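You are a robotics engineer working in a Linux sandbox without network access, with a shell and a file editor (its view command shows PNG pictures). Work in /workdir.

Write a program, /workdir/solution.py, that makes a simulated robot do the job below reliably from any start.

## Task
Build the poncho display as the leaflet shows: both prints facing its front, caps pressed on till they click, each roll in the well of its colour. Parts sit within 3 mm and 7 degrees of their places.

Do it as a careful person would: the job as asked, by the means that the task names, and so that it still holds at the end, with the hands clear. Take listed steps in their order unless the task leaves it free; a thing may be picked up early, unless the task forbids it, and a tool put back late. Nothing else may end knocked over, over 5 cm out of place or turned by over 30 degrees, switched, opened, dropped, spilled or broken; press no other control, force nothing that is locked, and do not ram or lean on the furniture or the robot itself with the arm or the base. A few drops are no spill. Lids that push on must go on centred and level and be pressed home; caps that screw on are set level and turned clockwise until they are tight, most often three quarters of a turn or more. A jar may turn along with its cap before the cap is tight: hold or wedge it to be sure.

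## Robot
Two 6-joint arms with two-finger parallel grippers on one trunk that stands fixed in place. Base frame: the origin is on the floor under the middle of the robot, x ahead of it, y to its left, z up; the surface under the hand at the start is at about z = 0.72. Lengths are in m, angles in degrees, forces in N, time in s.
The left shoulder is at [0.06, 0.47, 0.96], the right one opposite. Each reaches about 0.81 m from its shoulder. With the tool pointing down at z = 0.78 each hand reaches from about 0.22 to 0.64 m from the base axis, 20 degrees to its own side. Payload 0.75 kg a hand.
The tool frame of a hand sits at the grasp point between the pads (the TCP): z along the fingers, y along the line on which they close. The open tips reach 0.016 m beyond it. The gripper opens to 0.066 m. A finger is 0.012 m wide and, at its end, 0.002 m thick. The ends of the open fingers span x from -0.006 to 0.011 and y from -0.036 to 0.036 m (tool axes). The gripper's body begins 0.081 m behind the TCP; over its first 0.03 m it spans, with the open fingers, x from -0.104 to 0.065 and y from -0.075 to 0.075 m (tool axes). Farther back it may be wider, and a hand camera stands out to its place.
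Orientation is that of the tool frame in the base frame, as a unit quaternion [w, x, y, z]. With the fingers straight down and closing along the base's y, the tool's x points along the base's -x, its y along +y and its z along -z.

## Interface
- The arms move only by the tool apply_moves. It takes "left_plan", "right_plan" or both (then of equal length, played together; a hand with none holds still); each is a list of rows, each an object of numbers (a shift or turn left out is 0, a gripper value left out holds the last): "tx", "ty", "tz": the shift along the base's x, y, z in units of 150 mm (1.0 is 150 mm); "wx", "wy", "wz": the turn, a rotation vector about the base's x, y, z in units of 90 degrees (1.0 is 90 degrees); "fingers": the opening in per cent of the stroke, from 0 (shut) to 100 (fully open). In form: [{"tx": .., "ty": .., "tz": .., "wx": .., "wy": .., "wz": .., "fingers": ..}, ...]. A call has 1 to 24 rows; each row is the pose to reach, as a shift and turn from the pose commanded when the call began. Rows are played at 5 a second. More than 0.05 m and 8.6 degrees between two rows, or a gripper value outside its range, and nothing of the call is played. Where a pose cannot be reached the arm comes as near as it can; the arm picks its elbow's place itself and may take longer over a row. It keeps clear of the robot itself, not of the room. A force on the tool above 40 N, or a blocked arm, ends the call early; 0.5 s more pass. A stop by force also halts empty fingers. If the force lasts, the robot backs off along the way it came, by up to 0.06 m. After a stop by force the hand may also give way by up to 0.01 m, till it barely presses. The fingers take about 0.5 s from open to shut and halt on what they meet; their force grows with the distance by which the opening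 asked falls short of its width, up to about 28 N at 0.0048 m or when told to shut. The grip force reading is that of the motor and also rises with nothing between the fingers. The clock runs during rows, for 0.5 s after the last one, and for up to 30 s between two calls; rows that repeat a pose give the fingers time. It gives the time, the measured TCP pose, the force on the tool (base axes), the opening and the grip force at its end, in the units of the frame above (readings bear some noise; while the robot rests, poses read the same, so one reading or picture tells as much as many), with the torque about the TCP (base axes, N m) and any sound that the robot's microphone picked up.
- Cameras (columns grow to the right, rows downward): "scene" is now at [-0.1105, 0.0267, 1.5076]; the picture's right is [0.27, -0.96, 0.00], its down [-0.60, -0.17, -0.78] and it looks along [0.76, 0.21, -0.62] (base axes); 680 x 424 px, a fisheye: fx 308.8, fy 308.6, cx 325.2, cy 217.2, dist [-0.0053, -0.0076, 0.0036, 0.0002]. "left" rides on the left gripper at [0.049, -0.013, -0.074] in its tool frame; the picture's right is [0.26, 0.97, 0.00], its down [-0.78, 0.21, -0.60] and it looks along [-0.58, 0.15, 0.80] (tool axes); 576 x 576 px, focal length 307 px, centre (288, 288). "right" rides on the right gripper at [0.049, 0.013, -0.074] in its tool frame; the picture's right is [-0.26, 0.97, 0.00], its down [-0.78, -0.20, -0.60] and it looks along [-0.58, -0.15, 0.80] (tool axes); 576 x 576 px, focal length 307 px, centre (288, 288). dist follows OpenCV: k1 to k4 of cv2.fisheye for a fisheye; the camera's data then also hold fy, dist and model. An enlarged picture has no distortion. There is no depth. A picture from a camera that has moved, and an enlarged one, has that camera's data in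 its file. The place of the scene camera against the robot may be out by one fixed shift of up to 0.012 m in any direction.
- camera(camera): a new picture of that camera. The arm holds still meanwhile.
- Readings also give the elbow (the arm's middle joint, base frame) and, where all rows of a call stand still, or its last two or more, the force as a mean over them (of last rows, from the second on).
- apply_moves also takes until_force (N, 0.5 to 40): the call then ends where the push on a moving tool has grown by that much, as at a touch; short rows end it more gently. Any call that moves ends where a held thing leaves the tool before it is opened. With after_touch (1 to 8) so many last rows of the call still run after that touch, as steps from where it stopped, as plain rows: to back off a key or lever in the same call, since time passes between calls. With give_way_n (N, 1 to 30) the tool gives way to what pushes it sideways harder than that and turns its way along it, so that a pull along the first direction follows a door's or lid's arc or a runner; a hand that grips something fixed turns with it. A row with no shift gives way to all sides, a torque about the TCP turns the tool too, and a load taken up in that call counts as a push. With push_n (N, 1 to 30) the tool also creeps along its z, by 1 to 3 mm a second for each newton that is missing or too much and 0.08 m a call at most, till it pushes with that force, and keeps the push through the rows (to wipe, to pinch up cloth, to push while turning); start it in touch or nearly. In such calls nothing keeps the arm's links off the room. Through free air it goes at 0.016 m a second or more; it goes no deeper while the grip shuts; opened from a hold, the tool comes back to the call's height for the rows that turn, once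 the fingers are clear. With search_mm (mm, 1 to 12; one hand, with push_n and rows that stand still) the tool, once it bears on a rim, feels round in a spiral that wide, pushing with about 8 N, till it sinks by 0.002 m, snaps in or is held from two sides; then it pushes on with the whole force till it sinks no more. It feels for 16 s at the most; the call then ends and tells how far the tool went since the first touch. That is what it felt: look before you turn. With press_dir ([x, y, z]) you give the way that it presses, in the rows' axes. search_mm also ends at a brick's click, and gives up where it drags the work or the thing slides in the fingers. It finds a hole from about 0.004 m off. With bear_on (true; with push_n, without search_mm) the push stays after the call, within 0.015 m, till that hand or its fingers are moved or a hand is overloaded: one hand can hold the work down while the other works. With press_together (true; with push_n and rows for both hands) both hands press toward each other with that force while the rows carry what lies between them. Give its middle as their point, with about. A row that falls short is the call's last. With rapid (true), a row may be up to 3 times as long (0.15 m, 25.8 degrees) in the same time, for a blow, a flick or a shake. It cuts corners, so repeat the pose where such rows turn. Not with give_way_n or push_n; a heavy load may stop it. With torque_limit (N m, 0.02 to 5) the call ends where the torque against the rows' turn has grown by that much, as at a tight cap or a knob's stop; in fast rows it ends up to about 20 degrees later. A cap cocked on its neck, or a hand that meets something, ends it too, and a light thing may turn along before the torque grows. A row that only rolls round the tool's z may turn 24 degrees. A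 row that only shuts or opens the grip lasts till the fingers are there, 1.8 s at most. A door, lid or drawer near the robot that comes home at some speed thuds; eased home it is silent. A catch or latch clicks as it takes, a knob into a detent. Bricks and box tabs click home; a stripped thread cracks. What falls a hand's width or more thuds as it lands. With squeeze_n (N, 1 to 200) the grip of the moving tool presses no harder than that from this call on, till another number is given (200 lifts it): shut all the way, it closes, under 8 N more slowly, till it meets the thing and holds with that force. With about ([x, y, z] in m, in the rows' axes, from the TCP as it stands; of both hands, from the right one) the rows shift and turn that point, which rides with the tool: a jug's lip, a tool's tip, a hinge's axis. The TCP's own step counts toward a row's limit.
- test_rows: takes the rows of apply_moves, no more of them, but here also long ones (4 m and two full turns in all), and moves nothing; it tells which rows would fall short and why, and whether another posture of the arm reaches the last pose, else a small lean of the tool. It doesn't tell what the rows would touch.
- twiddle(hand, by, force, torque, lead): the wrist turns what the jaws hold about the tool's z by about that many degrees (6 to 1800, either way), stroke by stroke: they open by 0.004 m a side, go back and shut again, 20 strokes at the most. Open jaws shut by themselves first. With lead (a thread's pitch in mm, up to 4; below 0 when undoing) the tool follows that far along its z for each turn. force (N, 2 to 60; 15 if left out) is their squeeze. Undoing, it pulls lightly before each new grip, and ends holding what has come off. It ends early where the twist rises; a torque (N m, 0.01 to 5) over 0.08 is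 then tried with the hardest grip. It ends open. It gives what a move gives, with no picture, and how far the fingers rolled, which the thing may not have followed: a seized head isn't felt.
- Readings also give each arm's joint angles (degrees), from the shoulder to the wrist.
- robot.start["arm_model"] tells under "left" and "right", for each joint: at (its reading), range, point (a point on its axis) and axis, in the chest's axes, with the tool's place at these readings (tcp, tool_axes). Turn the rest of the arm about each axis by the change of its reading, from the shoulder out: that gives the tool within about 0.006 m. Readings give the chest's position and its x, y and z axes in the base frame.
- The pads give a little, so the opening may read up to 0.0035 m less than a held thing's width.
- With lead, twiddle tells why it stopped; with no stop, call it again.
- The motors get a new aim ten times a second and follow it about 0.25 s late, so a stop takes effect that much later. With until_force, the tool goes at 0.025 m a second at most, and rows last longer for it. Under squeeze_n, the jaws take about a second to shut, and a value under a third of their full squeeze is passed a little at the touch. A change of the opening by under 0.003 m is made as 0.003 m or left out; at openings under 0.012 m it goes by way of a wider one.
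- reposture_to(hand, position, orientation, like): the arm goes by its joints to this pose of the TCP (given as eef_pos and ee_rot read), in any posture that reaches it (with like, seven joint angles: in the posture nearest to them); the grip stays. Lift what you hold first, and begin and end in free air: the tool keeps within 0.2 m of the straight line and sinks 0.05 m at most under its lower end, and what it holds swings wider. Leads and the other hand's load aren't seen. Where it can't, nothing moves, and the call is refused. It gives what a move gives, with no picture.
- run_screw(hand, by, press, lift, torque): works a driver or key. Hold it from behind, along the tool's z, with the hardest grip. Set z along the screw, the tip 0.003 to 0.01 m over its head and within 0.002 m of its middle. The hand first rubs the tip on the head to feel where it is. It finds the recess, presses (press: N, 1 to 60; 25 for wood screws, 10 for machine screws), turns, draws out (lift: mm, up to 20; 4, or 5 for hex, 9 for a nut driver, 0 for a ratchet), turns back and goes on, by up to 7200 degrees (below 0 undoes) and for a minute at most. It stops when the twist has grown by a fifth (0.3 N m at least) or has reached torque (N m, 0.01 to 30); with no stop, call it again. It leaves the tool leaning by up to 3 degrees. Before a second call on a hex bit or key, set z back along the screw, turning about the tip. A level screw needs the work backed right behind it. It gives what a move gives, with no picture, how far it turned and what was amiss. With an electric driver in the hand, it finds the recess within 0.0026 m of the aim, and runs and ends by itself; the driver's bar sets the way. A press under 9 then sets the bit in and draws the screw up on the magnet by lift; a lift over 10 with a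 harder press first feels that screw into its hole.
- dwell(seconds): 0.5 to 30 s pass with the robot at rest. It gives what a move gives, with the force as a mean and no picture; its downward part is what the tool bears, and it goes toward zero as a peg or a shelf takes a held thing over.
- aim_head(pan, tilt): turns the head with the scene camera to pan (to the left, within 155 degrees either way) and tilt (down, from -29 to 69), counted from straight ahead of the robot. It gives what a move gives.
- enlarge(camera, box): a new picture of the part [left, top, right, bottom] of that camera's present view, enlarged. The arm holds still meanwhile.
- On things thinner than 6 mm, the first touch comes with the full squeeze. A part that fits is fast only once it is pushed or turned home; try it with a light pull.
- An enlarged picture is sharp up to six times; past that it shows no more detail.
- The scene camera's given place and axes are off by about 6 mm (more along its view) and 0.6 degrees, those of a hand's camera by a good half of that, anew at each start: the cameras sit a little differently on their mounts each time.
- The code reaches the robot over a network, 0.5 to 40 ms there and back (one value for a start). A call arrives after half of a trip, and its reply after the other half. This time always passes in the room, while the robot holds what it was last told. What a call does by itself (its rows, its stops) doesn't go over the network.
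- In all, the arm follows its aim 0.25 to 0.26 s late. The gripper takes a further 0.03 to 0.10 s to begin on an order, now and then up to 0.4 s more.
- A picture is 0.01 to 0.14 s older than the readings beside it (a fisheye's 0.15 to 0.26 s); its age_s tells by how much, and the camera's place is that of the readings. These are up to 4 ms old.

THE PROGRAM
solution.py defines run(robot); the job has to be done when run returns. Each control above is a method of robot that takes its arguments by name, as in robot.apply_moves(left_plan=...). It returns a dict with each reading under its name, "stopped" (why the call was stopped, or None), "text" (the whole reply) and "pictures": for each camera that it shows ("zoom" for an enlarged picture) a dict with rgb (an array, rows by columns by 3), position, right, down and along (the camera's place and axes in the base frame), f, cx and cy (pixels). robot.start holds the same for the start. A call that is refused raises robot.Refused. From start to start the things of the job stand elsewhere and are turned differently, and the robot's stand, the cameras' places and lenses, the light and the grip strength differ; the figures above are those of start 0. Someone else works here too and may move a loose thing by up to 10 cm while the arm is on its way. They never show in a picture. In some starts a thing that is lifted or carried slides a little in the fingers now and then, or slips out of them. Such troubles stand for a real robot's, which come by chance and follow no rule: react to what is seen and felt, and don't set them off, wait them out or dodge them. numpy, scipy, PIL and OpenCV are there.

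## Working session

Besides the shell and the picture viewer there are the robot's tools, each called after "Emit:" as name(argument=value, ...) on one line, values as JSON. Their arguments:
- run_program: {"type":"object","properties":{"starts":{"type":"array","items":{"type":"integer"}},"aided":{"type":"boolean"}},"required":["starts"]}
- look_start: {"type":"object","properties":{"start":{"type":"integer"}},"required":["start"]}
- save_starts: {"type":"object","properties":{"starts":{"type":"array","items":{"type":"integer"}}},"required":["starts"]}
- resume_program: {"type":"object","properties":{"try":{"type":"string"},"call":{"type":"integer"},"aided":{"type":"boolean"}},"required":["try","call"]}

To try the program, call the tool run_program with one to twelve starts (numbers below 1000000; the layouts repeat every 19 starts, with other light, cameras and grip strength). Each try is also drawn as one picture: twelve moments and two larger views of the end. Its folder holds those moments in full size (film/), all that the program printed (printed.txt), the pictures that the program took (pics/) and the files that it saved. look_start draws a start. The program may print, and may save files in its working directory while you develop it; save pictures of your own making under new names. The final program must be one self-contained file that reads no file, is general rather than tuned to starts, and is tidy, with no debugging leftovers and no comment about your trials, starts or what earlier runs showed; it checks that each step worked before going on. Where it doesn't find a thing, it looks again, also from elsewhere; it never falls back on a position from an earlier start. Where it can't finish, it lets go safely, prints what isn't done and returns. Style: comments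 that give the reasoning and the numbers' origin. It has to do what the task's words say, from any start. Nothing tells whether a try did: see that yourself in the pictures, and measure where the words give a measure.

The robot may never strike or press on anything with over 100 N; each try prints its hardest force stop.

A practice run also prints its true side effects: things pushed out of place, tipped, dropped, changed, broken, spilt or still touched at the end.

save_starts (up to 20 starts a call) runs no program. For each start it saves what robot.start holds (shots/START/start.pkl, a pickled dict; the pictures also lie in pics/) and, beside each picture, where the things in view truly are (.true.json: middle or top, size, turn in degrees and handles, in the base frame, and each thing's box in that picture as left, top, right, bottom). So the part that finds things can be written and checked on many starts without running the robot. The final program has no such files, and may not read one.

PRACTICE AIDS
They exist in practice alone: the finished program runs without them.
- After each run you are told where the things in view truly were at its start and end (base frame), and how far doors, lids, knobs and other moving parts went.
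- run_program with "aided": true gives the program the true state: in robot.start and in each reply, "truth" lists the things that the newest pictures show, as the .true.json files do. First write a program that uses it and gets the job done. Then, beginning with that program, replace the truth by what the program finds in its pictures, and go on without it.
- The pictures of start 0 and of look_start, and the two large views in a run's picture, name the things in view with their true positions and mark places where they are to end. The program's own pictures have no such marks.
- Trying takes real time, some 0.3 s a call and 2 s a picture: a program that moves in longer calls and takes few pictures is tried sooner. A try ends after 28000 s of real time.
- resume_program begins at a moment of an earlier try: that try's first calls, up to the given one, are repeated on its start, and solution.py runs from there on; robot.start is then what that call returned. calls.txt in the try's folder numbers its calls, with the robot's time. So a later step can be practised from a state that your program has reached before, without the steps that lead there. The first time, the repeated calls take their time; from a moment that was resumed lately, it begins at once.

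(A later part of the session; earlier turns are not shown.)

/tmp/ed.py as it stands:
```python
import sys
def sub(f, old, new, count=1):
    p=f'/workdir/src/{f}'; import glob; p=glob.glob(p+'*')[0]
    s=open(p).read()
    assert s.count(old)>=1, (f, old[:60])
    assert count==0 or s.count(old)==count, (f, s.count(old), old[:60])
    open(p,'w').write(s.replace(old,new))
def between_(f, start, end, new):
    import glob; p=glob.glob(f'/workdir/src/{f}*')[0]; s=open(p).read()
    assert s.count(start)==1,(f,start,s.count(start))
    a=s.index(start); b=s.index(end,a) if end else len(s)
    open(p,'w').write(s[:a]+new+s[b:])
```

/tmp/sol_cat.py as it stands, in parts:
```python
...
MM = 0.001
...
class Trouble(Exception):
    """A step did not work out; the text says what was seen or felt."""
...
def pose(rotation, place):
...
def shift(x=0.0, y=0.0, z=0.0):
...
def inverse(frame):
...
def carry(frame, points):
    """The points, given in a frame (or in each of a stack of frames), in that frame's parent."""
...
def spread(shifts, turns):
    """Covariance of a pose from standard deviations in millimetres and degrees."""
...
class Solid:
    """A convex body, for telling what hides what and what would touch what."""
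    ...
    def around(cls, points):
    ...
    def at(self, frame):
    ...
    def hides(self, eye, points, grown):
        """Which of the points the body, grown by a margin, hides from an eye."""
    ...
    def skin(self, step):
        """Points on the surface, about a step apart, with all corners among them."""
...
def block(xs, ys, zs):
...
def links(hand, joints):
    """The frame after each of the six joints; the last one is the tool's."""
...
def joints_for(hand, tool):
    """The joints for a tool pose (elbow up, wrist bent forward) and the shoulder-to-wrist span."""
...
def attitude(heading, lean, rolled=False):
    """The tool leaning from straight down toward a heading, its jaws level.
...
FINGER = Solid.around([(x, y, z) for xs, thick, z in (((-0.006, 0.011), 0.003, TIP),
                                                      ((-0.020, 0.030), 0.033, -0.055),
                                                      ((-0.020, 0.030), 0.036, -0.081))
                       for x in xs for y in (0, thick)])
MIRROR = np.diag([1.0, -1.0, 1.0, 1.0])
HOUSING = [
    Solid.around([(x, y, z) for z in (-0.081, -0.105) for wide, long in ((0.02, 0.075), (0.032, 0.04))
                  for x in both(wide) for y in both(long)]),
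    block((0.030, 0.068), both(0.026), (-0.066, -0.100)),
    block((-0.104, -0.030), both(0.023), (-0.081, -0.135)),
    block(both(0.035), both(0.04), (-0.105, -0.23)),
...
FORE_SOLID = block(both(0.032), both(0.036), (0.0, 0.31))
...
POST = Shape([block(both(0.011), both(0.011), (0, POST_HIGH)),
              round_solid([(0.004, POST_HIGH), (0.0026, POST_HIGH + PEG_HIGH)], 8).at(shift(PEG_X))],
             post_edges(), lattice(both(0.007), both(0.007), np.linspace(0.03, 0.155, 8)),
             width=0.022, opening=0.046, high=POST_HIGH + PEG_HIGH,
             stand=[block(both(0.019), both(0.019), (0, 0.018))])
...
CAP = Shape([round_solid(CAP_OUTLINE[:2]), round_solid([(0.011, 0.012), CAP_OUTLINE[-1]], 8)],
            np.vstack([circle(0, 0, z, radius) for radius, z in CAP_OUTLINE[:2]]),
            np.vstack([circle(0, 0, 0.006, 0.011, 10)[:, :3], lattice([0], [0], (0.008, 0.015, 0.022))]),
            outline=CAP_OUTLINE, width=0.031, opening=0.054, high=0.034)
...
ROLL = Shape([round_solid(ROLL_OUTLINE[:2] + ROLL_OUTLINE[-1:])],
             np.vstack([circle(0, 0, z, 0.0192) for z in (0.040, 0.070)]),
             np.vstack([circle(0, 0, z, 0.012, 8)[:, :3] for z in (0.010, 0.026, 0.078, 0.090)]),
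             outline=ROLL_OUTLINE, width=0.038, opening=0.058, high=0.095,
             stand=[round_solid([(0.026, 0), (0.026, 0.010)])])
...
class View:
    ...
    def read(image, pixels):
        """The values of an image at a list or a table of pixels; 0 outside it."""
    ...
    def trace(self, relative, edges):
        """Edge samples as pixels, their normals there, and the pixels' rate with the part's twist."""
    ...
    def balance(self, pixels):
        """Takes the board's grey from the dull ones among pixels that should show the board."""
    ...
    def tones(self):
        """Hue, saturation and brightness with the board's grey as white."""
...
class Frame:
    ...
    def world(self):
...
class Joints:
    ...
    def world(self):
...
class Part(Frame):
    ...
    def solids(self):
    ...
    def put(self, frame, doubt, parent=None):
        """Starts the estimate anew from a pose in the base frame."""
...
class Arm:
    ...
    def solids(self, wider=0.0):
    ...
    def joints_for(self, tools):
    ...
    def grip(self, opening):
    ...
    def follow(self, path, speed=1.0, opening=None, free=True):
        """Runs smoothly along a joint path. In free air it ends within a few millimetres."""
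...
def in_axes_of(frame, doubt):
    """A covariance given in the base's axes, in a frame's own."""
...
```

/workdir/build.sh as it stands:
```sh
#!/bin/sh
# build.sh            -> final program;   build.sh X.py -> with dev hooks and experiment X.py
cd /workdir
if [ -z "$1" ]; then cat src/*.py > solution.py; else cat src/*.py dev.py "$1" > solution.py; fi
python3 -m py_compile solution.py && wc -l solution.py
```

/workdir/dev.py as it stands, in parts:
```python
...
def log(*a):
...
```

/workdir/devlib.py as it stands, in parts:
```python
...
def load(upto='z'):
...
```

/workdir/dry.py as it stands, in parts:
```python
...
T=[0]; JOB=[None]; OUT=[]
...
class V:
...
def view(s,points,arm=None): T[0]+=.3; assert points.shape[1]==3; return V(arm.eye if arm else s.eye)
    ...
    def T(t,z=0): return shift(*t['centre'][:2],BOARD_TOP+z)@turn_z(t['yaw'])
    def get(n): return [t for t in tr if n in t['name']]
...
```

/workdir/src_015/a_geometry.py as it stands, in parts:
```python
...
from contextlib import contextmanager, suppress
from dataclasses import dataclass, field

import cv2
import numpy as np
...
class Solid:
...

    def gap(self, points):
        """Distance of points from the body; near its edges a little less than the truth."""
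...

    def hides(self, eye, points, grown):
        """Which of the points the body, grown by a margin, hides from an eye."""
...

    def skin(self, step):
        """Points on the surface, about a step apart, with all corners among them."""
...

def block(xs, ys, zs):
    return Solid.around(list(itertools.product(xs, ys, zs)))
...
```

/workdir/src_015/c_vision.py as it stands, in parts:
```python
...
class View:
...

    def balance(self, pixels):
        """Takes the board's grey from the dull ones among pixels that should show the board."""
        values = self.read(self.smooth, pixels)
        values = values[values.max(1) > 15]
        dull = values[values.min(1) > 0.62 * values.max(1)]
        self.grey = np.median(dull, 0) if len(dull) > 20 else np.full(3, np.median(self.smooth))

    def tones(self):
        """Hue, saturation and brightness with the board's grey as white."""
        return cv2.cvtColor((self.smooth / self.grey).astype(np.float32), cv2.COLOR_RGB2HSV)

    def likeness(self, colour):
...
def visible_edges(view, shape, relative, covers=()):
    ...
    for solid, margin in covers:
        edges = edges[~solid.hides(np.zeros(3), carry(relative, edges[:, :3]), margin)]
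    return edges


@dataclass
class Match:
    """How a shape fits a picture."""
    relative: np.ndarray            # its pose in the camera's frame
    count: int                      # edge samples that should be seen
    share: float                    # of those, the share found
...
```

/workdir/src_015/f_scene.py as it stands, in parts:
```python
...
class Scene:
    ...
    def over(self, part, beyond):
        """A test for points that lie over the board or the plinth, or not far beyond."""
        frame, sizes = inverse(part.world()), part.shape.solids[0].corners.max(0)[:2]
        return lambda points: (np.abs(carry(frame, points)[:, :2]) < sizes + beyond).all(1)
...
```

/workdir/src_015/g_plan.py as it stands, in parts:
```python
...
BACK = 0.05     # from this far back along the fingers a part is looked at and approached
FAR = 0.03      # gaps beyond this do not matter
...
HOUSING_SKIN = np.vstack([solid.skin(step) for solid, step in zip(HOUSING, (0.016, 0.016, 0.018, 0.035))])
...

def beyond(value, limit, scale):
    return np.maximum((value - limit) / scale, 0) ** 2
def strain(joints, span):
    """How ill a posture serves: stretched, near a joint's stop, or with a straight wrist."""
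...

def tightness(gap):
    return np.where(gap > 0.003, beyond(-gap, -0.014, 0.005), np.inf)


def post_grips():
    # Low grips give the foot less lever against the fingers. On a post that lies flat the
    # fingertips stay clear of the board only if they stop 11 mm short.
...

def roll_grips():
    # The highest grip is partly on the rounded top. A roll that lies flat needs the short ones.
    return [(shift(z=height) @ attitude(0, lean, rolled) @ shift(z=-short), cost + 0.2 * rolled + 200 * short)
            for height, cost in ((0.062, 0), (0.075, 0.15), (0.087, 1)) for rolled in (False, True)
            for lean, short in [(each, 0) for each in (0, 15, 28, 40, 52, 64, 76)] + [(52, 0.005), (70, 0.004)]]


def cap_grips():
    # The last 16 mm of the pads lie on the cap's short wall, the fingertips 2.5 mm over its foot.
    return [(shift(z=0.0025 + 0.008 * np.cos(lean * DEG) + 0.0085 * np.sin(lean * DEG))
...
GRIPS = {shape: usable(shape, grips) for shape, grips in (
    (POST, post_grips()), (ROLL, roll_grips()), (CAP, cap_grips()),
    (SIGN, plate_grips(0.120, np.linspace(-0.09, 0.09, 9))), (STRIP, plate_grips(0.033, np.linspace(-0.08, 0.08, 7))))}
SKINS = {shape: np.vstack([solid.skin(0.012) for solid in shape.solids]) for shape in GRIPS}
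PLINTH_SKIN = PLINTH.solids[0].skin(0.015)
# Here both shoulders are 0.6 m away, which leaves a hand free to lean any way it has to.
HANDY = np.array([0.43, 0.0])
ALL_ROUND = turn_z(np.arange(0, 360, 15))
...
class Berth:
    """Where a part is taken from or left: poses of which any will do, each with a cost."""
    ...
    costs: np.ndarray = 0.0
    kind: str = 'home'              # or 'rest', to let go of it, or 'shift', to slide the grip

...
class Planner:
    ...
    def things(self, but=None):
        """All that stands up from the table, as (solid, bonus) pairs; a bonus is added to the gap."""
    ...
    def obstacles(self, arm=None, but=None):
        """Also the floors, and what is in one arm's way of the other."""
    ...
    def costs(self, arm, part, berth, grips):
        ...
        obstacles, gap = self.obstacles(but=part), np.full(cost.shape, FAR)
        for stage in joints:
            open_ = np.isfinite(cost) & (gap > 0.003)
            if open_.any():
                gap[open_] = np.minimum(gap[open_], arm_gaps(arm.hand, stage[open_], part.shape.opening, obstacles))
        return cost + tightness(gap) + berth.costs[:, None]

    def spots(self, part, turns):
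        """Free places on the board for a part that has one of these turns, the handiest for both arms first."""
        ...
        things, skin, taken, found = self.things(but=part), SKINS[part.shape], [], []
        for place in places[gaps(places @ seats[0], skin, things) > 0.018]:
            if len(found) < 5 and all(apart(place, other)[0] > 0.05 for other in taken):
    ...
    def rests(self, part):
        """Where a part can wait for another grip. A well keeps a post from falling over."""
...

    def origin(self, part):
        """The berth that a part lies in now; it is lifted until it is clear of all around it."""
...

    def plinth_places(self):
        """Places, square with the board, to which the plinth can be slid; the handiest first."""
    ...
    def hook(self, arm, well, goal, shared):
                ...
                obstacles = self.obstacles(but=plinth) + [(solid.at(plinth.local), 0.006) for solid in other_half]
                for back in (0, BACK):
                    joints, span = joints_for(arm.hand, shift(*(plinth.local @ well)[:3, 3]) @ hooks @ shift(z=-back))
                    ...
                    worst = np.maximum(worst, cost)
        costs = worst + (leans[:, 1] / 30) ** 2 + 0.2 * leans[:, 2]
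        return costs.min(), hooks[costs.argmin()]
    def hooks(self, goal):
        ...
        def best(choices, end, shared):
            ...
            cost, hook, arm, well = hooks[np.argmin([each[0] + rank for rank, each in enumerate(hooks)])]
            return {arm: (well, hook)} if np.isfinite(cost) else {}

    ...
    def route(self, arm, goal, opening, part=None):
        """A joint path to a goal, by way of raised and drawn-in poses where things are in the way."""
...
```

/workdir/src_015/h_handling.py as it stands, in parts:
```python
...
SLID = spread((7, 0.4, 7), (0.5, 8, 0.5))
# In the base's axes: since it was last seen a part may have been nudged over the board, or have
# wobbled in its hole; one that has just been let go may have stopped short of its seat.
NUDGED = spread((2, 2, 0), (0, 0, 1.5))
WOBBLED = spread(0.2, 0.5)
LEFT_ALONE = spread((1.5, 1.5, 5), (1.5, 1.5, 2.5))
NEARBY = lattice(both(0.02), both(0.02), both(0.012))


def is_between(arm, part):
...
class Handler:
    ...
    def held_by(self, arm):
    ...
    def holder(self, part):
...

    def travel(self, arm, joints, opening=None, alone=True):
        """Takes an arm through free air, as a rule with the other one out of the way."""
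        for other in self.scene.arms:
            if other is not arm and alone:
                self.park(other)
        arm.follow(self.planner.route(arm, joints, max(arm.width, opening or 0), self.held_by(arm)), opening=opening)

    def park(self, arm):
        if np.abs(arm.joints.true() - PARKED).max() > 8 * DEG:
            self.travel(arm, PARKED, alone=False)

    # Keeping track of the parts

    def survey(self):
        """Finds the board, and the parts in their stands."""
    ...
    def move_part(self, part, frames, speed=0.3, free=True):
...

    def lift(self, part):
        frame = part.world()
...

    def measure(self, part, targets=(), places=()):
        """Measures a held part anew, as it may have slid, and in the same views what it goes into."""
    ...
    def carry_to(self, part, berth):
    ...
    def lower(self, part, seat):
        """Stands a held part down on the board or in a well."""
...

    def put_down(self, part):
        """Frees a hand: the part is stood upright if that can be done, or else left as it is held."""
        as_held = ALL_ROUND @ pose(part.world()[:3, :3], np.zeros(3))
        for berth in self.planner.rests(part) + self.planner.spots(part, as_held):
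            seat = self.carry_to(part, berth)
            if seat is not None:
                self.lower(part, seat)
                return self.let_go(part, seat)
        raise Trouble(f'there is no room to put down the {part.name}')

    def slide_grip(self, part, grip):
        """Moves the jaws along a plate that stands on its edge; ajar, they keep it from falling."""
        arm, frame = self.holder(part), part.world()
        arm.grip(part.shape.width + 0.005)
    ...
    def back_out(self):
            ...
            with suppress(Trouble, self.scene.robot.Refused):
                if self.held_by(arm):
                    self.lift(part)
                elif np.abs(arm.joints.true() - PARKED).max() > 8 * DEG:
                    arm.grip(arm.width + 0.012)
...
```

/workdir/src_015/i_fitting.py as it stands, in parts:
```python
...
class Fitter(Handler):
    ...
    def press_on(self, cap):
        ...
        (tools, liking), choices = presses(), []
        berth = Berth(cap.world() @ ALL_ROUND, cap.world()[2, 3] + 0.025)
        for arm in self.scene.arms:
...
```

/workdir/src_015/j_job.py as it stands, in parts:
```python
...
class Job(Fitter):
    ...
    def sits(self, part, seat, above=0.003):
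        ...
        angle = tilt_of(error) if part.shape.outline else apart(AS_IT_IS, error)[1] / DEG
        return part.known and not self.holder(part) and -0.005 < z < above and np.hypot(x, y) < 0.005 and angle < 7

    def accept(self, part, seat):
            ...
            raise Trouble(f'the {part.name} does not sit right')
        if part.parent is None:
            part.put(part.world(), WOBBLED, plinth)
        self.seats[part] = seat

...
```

View /workdir/pics/m.png

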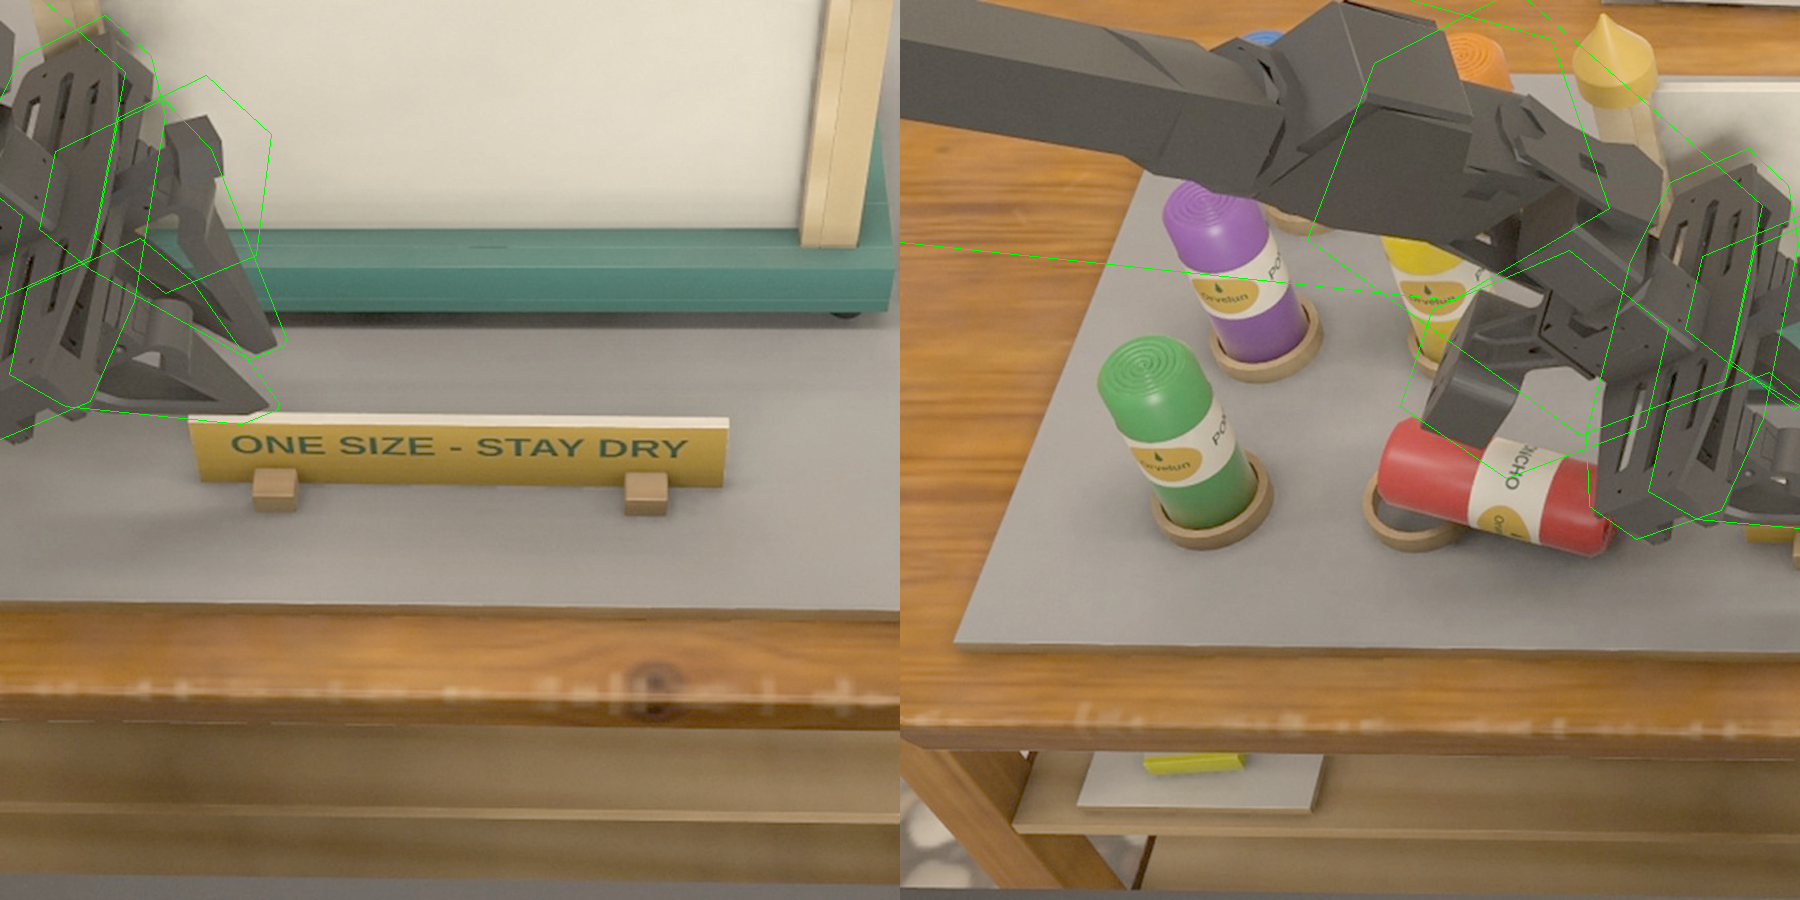

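```bash
cd /workdir; grep -n "SKIN\|\.skin\|LEFT_ALONE\|\.opening\|FOREARM_AXIS\|\.gap(" src/*.py dev.py dry.py | cut -c1-190; python3 - <<'E'
from devlib import *
S=load('z')
print({n:len(S.GRIPS[getattr(S,n)][0]) for n in ('POST','ROLL','CAP','SIGN','STRIP')})
E
cat devlib.py
```

```text
src/g_plan.py:7:FINGER_SKIN = FINGER.skin(0.012)
src/g_plan.py:8:HOUSING_SKIN = np.vstack([solid.skin(step) for solid, step in zip(HOUSING, (0.016, 0.016, 0.018, 0.035))])
src/g_plan.py:9:FOREARM_AXIS = lattice([0], [0], np.linspace(0.05, 0.3, 7))
src/g_plan.py:30:    finger = FINGER_SKIN + (0, opening / 2, 0)
src/g_plan.py:32:                      gaps(tools, HOUSING_SKIN, obstacles))
src/g_plan.py:37:    forearm = gaps(frames[3], FOREARM_AXIS, [(solid, bonus - 0.04) for solid, bonus in obstacles])
src/g_plan.py:92:    clear = gaps(tools, HOUSING_SKIN, [(solid, 0) for solid in shape.solids]) > 0.008
src/g_plan.py:99:SKINS = {shape: np.vstack([solid.skin(0.012) for solid in shape.solids]) for shape in GRIPS}
src/g_plan.py:100:PLINTH_SKIN = PLINTH.solids[0].skin(0.015)
src/g_plan.py:171:                gap[open_] = np.minimum(gap[open_], arm_gaps(arm.hand, stage[open_], part.shape.opening, obstacles))
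src/g_plan.py:179:        things, skin, taken, found = self.things(but=part), SKINS[part.shape], [], []
src/g_plan.py:201:        seats = seats[gaps(seats, SKINS[part.shape], self.things(but=part)) > 0.015]
src/g_plan.py:207:        clear = gaps(shift(z=lifts) @ frame, SKINS[part.shape], self.obstacles(but=part)) > 0.011
src/g_plan.py:219:        margin = min(gaps(now[None], PLINTH_SKIN, obstacles)[0], 0.006) - 0.002
src/g_plan.py:220:        for place in sorted(places[gaps(places, PLINTH_SKIN, obstacles) > 0.013], key=remoteness):
src/g_plan.py:222:                    and gaps(between(now, place, np.linspace(0, 1, 12)), PLINTH_SKIN, obstacles).min() > margin):
src/g_plan.py:321:        load = None if part is None else carry(part.local, SKINS[part.shape])
src/h_handling.py:14:LEFT_ALONE = spread((1.5, 1.5, 5), (1.5, 1.5, 2.5))
src/h_handling.py:106:                part.put(part.world(), in_axes_of(part.world(), LEFT_ALONE))
src/h_handling.py:170:        self.travel(arm, arm.joints_for(planned @ shift(z=-BACK)), shape.opening)
src/h_handling.py:233:        part.put(seat, in_axes_of(seat, LEFT_ALONE), parent)
src/h_handling.py:234:        arm.grip(part.shape.opening)
src/i_fitting.py:100:            costs += beyond(-gaps(frames, SKINS[part.shape], others), -0.008, 0.002)
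src/i_fitting.py:209:        self.travel(arm, arm.joints_for(tool @ shift(z=-BACK)), CAP.opening)
src/i_fitting.py:224:        arm.glide([shift(z=0.035) @ tool], 0.3, CAP.opening, free=False)
dry.py:15:            if p.shape in GRIPS and min(sol.gap(s.tool.world()[None,:3,3]+.008*s.tool.world()[None,:3,2])[0] for sol in p.solids())<.003 and opening==0: s.width=p.shape.width-.001
{'POST': 328, 'ROLL': 54, 'CAP': 12, 'SIGN': 120, 'STRIP': 124}
import pickle, json, glob, os, sys, time
import numpy as np, cv2
np.set_printoptions(precision=4, suppress=True, linewidth=170)
def source(upto='z'):
    return ''.join(open(f).read() for f in sorted(glob.glob('/workdir/src/*.py')) if os.path.basename(f)[0] <= upto)
def load(upto='z'):
    import types
    m = types.ModuleType('sol'); sys.modules['sol'] = m
    s = source(upto); open('/tmp/sol_cat.py', 'w').write(s)
    exec(compile(s, '/tmp/sol_cat.py', 'exec'), m.__dict__); return m
```

```bash
cd /workdir; cat > /tmp/e2.py <<'E'
import sys; sys.path.insert(0,'/tmp')
from ed import *
# geometry
sub('a_', "from dataclasses import dataclass, field\n", "from dataclasses import dataclass, field\nfrom functools import cached_property\n")
between_('a_', "    def gap(self, points):", "    def hides(", "")
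between_('a_', "    def skin(self, step):", "def block(", '''    @cached_property
    def wire(self):
        """Points along the edges, at most 8 mm apart, with the corners among them."""
        on_planes = (np.abs(self.planes[:, :3] @ self.corners.T + self.planes[:, 3:]) < 1e-5).astype(int)
        ends = self.corners[np.argwhere(np.triu(on_planes.T @ on_planes, 1) >= 2)]
        return np.vstack([self.corners] + [np.linspace(a, b, int(np.linalg.norm(a - b) / 0.008) + 2)[1:-1]
                                           for a, b in ends])


''')
# vision
between_('c_', "    def balance(self, pixels):", "    def tones(", '''    def balance(self, pixels):
        """Takes the board's grey to be the commonest tint among pixels that should show the board."""
        values = self.read(self.smooth, pixels)
        values = values[values.min(1) > 10]
        if len(values) < 20:
            raise Trouble('the picture shows nothing of the board')
        tints = np.log(values[:, ::2] / values[:, 1:2])
        alike = np.abs(tints[::5, None] - tints).max(-1) < 0.08
        self.grey = np.median(values[alike[alike.sum(1).argmax()]], 0)

''')
sub('c_', '''        edges = edges[~solid.hides(np.zeros(3), carry(relative, edges[:, :3]), margin)]
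    return edges
''', '''        edges = edges[~solid.hides(np.zeros(3), carry(relative, edges[:, :3]), margin)]
    if shape is POST and len(edges):
        # Seen edge-on, the four edges of the groove's face blur into the outline, and would outvote all others.
        outline = ConvexHull(view.pixels(carry(relative, shape.solids[0].corners))).equations
        pixels, normals, _ = view.trace(relative, edges)
        inside = -pixels @ outline[:, :2].T - outline[:, 2]
        edges = edges[~((inside > 0.02) & (inside < 4) & (np.abs(normals @ outline[:, :2].T) > 0.95)).any(1)]
    return edges
''')
# planning
between_('g_', "FINGER_SKIN = ", "def beyond(", '''AJAR = 0.012    # the jaws open by this much to let go of a part in its place
# All that the gripper's body passes through as it approaches; the fingers taper, and need no more room.
SWEPT = [Solid.around(np.vstack([solid.corners, solid.corners - (0, 0, BACK)])) for solid in HOUSING]


def depths(planes, points):
    """For each of a stack of convex bodies, how far outside it the nearest of some points lies."""
    heights = planes.transpose(1, 0, 2).astype(np.float32) @ np.c_[points, np.ones(len(points))].T.astype(np.float32)
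    return heights.max(0).min(1)


def gaps(frames, pieces, obstacles):
    """The least gap between solids that ride on each of some frames and (solid, bonus) obstacles.

    Two convex bodies are nearest at an edge of the one or at a corner of the other. Near edges
    the gap comes out a little too small."""
    result, back = np.full(len(frames), FAR), inverse(frames)
    boxes = np.array([(solid.corners.min(0) - FAR, solid.corners.max(0) + FAR) for solid, _ in obstacles])
    for piece in pieces if len(boxes) else []:
        corners = carry(frames, piece.corners)
        meets = ((corners.min(1) < boxes[:, 1:]) & (corners.max(1) > boxes[:, :1])).all(-1)
        for (solid, bonus), near in itertools.compress(zip(obstacles, meets), meets.any(1)):
            near = np.flatnonzero(near & (result > -0.004))
            for some in np.array_split(near, len(near) // 300 + 1):
                gap = np.minimum(depths(solid.planes @ frames[some], piece.wire),
                                 depths(piece.planes @ back[some], solid.corners))
                result[some] = np.minimum(result[some], gap + bonus)
    return result


def arm_gaps(hand, joints, opening, obstacles, load=(), housing=HOUSING):
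    frames = links(hand, joints)
    return np.min([gaps(frames[3], [FORE_SOLID], obstacles), gaps(frames[5], [*housing, *load], obstacles)]
                  + [gaps(frames[5] @ side @ shift(y=opening / 2), [FINGER], obstacles)
                     for side in (np.eye(4), MIRROR)], 0)


''')
between_('g_', "def tightness(gap):", "def post_grips", '''def tightness(gap):
    """The hand is true to about 3 mm, so a smaller gap is only taken where there is no other way."""
    return np.where(gap > 0, beyond(-gap, -0.014, 0.005) + beyond(-gap, -0.004, 0.0007), np.inf)


''')
between_('g_', "def roll_grips():", "def cap_grips", '''def roll_grips():
    # The highest grip is partly on the rounded top. Short ones reach behind the sign, or take a lying roll.
    return [(shift(z=height) @ attitude(0, lean, rolled) @ shift(z=-short), cost + 0.2 * rolled + 200 * short)
            for height, cost in ((0.062, 0), (0.075, 0.15), (0.087, 1)) for rolled in (False, True)
            for lean, short in [(each, 0) for each in (0, 15, 28, 40, 52, 64, 76)]
            + [(22, 0.006), (35, 0.006), (52, 0.005), (70, 0.004)]]


''')
sub('g_', "gaps(tools, HOUSING_SKIN, [(solid, 0)", "gaps(tools, HOUSING, [(solid, 0)")
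between_('g_', "SKINS = {shape", "# Here both shoulders", "")
sub('g_', "    kind: str = 'home'              # or 'rest', to let go of it, or 'shift', to slide the grip",
 "    kind: str = 'home'              # or 'rest', where it waits for a grip, or 'shift', to slide the grip")
sub('g_', '''        for stage in joints:
            open_ = np.isfinite(cost) & (gap > 0.003)
            if open_.any():
                gap[open_] = np.minimum(gap[open_], arm_gaps(arm.hand, stage[open_], part.shape.opening, obstacles))
''', '''        opening = part.shape.width + AJAR if berth.kind == 'home' else part.shape.opening
        for stage, housing in ((joints[0], SWEPT), (joints[2], HOUSING)):
            open_ = np.isfinite(cost) & (gap > 0)
            if open_.any():
                gap[open_] = np.minimum(gap[open_], arm_gaps(arm.hand, stage[open_], opening, obstacles, (), housing))
''')
sub('g_', "things, skin, taken, found = self.things(but=part), SKINS[part.shape], [], []", "things, solids, taken, found = self.things(but=part), part.shape.solids, [], []")
sub('g_', ", skin, things)", ", solids, things)", 2)
sub('g_', "SKINS[part.shape], self.things(but=part)", "part.shape.solids, self.things(but=part)")
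between_('g_', "    def origin(self, part):", "    def plinth_places", '''    def origin(self, part, least=0.03):
        """The berth that a part lies in now; it is lifted until it is clear of all around it."""
        frame, lifts = part.world(), np.arange(least, 0.2, 0.005)
        clear = gaps(shift(z=lifts) @ frame, part.shape.solids, self.obstacles(but=part)) > 0.011
        return Berth(frame @ (ALL_ROUND if part.shape.outline else np.eye(4)[None]),
                     frame[2, 3] + lifts[clear.argmax()], kind='rest')

''')
sub('g_', "PLINTH_SKIN", "PLINTH.solids", 3)
between_('g_', "                for back in (0, BACK):", "        costs = worst + (leans", '''                tools = shift(*(plinth.local @ well)[:3, 3]) @ hooks
                joints, span = joints_for(arm.hand, np.stack([tools, tools @ shift(z=-BACK)]))
                cost = strain(joints, span).max(0)
                open_ = np.isfinite(cost + worst)
                if open_.any():
                    cost[open_] += tightness(arm_gaps(arm.hand, joints[0, open_], 0, obstacles, (), SWEPT))
                worst = np.maximum(worst, cost)
''')
sub('g_', "            return {arm: (well, hook)} if np.isfinite(cost) else {}", "            return {arm: (well, hook)} if cost < 12 else {}")
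sub('g_', "load = None if part is None else carry(part.local, SKINS[part.shape])", "load = [solid.at(part.local) for solid in part.shape.solids] if part else []")
# handling
between_('h_', "# In the base's axes: since it was last seen", "NEARBY", '''# In the base's axes: since it was last seen a part may have been nudged over the board, or have
# wobbled in its hole. A floor fixes the height of a part that has just been let go, and a hole
# all but that, as the part may have stopped short of its seat.
NUDGED = spread((2, 2, 0), (0, 0, 1.5))
WOBBLED = spread(0.2, 0.5)
SET_DOWN = spread((1.5, 1.5, 0.4), (0.7, 0.7, 2.5))
IN_HOLE = spread((0.7, 0.7, 3), 1.2)
''')
sub('h_', "in_axes_of(part.world(), LEFT_ALONE))", "in_axes_of(part.world(), NUDGED + WOBBLED))")
between_('h_', "    def travel(self", "    def park(", '''    def travel(self, arm, joints, opening=None, alone=True):
        """Takes an arm through free air, as a rule with the other one out of the way.

        The jaws close as it sets off, or open once it is there: either end may be a tight place."""
        for other in self.scene.arms:
            if other is not arm and alone:
                self.park(other)
        closing = opening is not None and opening < arm.width + 0.002
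        path = self.planner.route(arm, joints, opening if closing else arm.width, self.held_by(arm))
        arm.follow(path, opening=opening if closing else None)
        if opening is not None and not closing:
            arm.grip(opening)

''')
between_('h_', "    def lift(self, part):", "    def measure(", '''    def lift(self, part, least=0.03):
        frame = part.world()
        rise = self.planner.origin(part, least).clear - frame[2, 3]
        self.move_part(part, [shift(z=rise) @ frame], 0.25, free=False)

''')
sub('h_', '''        part.put(seat, in_axes_of(seat, LEFT_ALONE), parent)
        arm.grip(part.shape.opening)
''', '''        part.put(seat, in_axes_of(seat, IN_HOLE if parent else SET_DOWN), parent)
        arm.grip(part.shape.width + AJAR if parent else part.shape.opening)
''')
between_('h_', "    def put_down(self, part):", "    def slide_grip(", '''    def put_down(self, part):
        """Frees a hand. The part is stood upright, or else laid down, from as low as the hand can get."""
        turns = attitude(0, np.arange(-90, 91, 3)) @ pose(part.local[:3, :3], np.zeros(3))
        flat = turns[np.abs(turns[:, 2, 2]).argmin()]
        berths = self.planner.rests(part) + self.planner.spots(part, ALL_ROUND @ flat)
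        for height, berth in itertools.product((0, 0.008, 0.02), berths):
            seat = self.carry_to(part, Berth(shift(z=height) @ berth.seats, berth.clear + height, kind='rest'))
            if seat is not None:
                self.lower(part, seat)
                return self.let_go(part, shift(z=-height) @ seat)
        raise Trouble(f'there is no room to put down the {part.name}')

''')
sub('h_', '''                if self.held_by(arm):
                    self.lift(part)
''', '''                if self.held_by(arm):
                    self.lift(part, least=0)
''')
sub('i_', "SKINS[part.shape]", "part.shape.solids")
sub('i_', "berth = Berth(cap.world() @ ALL_ROUND, cap.world()[2, 3] + 0.025)", "berth = Berth(cap.world() @ ALL_ROUND, cap.world()[2, 3] + 0.025, kind='rest')")
sub('j_', '''        return part.known and not self.holder(part) and -0.005 < z < above and np.hypot(x, y) < 0.005 and angle < 7
''', '''        return part.known and not self.holder(part) and -0.01 < z < above and np.hypot(x, y) < 0.005 and angle < 7
''')
sub('j_', '''        if part.parent is None:
            part.put(part.world(), WOBBLED, plinth)
''', '''        # Nothing sinks below its seat; a picture that says so is wrong.
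        sunk = max(((plinth.world() @ seat) - part.world())[2, 3], 0)
        if part.parent is None or sunk > MM:
            part.put(shift(z=sunk) @ part.world(), WOBBLED, plinth)
''')
E
python3 /tmp/e2.py; ./build.sh
sed -i 's/min(sol.gap(s.tool.world()\[None,:3,3\]+.008\*s.tool.world()\[None,:3,2\])\[0\] for/min(depths(sol.planes[None],s.tool.world()[None,:3,3]+.008*s.tool.world()[None,:3,2])[0] for/' dry.py
python3 - <<'E'
from devlib import *
S=load('z')
print({n:len(S.GRIPS[getattr(S,n)][0]) for n in ('POST','ROLL','CAP','SIGN','STRIP')})
print([len(s.wire) for s in S.SWEPT+S.HOUSING+[S.FINGER,S.FORE_SOLID]+S.ROLL.solids+S.CAP.solids+S.POST.solids])
E
python3 a12.py; time python3 dry.py 5 | cut -c1-900
```

```text
2389 solution.py
{'POST': 328, 'ROLL': 66, 'CAP': 12, 'SIGN': 118, 'STRIP': 124}
[180, 88, 116, 164, 124, 64, 88, 140, 98, 228, 204, 60, 48, 100, 24]
orig 70 0.78 0.77 [-0.7  0.  -0.1 -0.6 -0.   0.4]
hole 68 0.77 0.77 [-0.7  0.  -0.1 -0.6 -0.   0.4]
tight 64 0.78 0.77 [-0.7  0.  -0.  -0.7 -0.   0.4]
[576 576] 361.9
The display is built.
5 sim 572s cpu 14s pos:R4[x0 z70 l49]r pos:L0[x-0 z70 l49] pos:R0[x0 z90 l25] sig:R3[x68 z120 l33r] cap:R8[x0 z20 l10]r cap:L2[x-0 z20 l10] cap:R2[x0 z20 l10] str:R2[x27 z33 l0] pur:L2[x0 z75 l64r] blu:L2[x-3 z80 l35] gre:L2[x0 z87 l28] yel:L2[x0 z75 l15] ora:L2[x0 z75 l76] red:L1[x0 z62 l64]
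real	0m15.063s
user	0m15.180s
sys	0m0.076s
```

```bash
cd /workdir; ls; wc -l src/*; cat build.sh; cat dry.py | head -150
```

```text
__pycache__
a1.py
a10.py
a11.py
a12.py
a13.py
a14.py
a15.py
a2.py
a5.py
a6.py
a7.py
a8.py
a9.py
build.sh
cal.pkl
ck.py
col.py
dev.py
devlib.py
dry.py
e1.py
e2.py
e3.py
e4.py
e5.py
explib.py
fake.py
kin.py
lg.sh
mont.py
pics
plot.py
rect.py
rep.py
runs
shots
solution.py
src
src_013
src_014
src_015
start0
t1.py
t10.py
t11.py
t2.py
t3.py
t4.py
t5.py
t6.py
t7.py
t8.py
t9.py
use.sh
vis0.py
x1.py
x2.py
x3.py
   257 src/a_geometry.py
   142 src/b_shapes.py
   250 src/c_vision.py
   152 src/d_belief.py
   175 src/e_arm.py
   261 src/f_scene.py
   361 src/g_plan.py
   345 src/h_handling.py
   224 src/i_fitting.py
   222 src/j_job.py
  2389 total
#!/bin/sh
# build.sh            -> final program;   build.sh X.py -> with dev hooks and experiment X.py
cd /workdir
if [ -z "$1" ]; then cat src/*.py > solution.py; else cat src/*.py dev.py "$1" > solution.py; fi
python3 -m py_compile solution.py && wc -l solution.py
"""Dry run: perfect arms and eyes, no contact. usage: dry.py start[:drop=name,x,y,yaw,kind] ..."""
from devlib import *
S=load('z'); globals().update({k:v for k,v in S.__dict__.items() if not k.startswith('__')})
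class Fake:
    class Refused(Exception): pass
    def __init__(s,i): s.start=pickle.load(open(f'/workdir/shots/{i}/start.pkl','rb'))
S.lead=lambda *a: np.zeros(6)
T=[0]; JOB=[None]; OUT=[]
def play(s,commands,opening=None):
    T[0]+=len(commands)*.2+.5
    s.joints.reading=joints_for(s.hand,np.array(commands[-1]))[0]; s.command=commands[-1]
    if opening is not None:
        s.width=min(opening,STROKE)
        for p in s_parts():
            if p.shape in GRIPS and min(depths(sol.planes[None],s.tool.world()[None,:3,3]+.008*s.tool.world()[None,:3,2])[0] for sol in p.solids())<.003 and opening==0: s.width=p.shape.width-.001
def s_parts(): return JOB[0].scene.parts
Arm.play=play
def reset(s,j): s.joints.reading=j.copy(); s.command=tool_at(s.hand,j)
Arm.reset=reset
_run=Arm.run
def run_(s,rows,opening=None,forces=None):
    if forces is not None and forces[-1][2]<-8: s.heard+='heard: snap'
    return _run(s,rows,opening,forces)
Arm.run=run_
class V:
    def __init__(s,eye): s.eye=eye
def view(s,points,arm=None): T[0]+=.3; assert points.shape[1]==3; return V(arm.eye if arm else s.eye)
Scene.view=view; Scene.overview=view; Scene.in_sight=lambda *a:100
Scene.fit=lambda s,v,p,d=None: Match(inverse(v.eye.world())@p.world(),100,.9,np.eye(6)*1e6,np.zeros(6))
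Scene.well_colours=lambda s:s.rolls
def survey(j):
    sc=j.scene; tr=json.load(open(f'/workdir/shots/{j.no}/pics/000_scene.true.json'))['things']
    def T(t,z=0): return shift(*t['centre'][:2],BOARD_TOP+z)@turn_z(t['yaw'])
    def get(n): return [t for t in tr if n in t['name']]
    sc.eye=Frame(sc.belief,shift(-.1,0,1.5),spread(8,.6))
    sc.board.put(T(get('board')[0]),STANDING); sc.plinth.put(T(get('plinth')[0],.04),STANDING)
    for p,t in zip([sc.sign,sc.strip,*sc.posts,*sc.caps,*sc.rolls],get('sign')+get('strip')+get('post')+get('cap')+[get(c+' poncho')[0] for c in ROLL_COLOURS]):
        p.put(T(t),STANDING); sc.stands+=[s.at(inverse(sc.board.world())@p.world()) for s in p.shape.stand]
    for a in sc.arms: a.reset(PARKED)
Job.survey=survey
def desc(g): return f"x{g[0,3]*1e3:.0f} z{g[2,3]*1e3:.0f} l{np.degrees(np.arccos(np.clip(-g[2,2],-1,1))):.0f}{'r' if g[2,0]>1e-6 else ''}"
_leg=Planner.leg
def leg(s,part,goal,holder=None):
    r=_leg(s,part,goal,holder)
    if sys._getframe(1).f_code.co_name!='bring': return r
    OUT.append(f"{part.name[:3]}:{r.arm.hand[0].upper()}{r.cost:.0f}[{desc(r.grip)}]{r.berth.kind[0] if r.berth.kind!='home' else ''}" if r.arm else part.name+':FAIL'); return r
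Planner.leg=leg
_sl=Handler.slide_plinth
def sl(s,goal): p=s.scene.plinth.world(); _sl(s,goal); q=s.scene.plinth.world(); OUT.append(f'slide{apart(p,q)[0]*1e3:.0f}->({q[0,3]:.3f},{q[1,3]:.3f})')
Handler.slide_plinth=sl
_back=Handler.back_out
def back(s):
    import traceback; e=sys.exc_info()[1]
    if not isinstance(e,Trouble): traceback.print_exc()
    _back(s)
Handler.back_out=back
def make(i):
    j=JOB[0]=Job(Fake(i)); j.no=i; T[0]=0; OUT.clear(); return j
if __name__=='__main__':
    for i in map(int,sys.argv[1:]):
        t=time.process_time(); j=make(i); j.build(); print(i,f'sim {T[0]:.0f}s cpu {time.process_time()-t:.0f}s',' '.join(OUT),flush=True)
```

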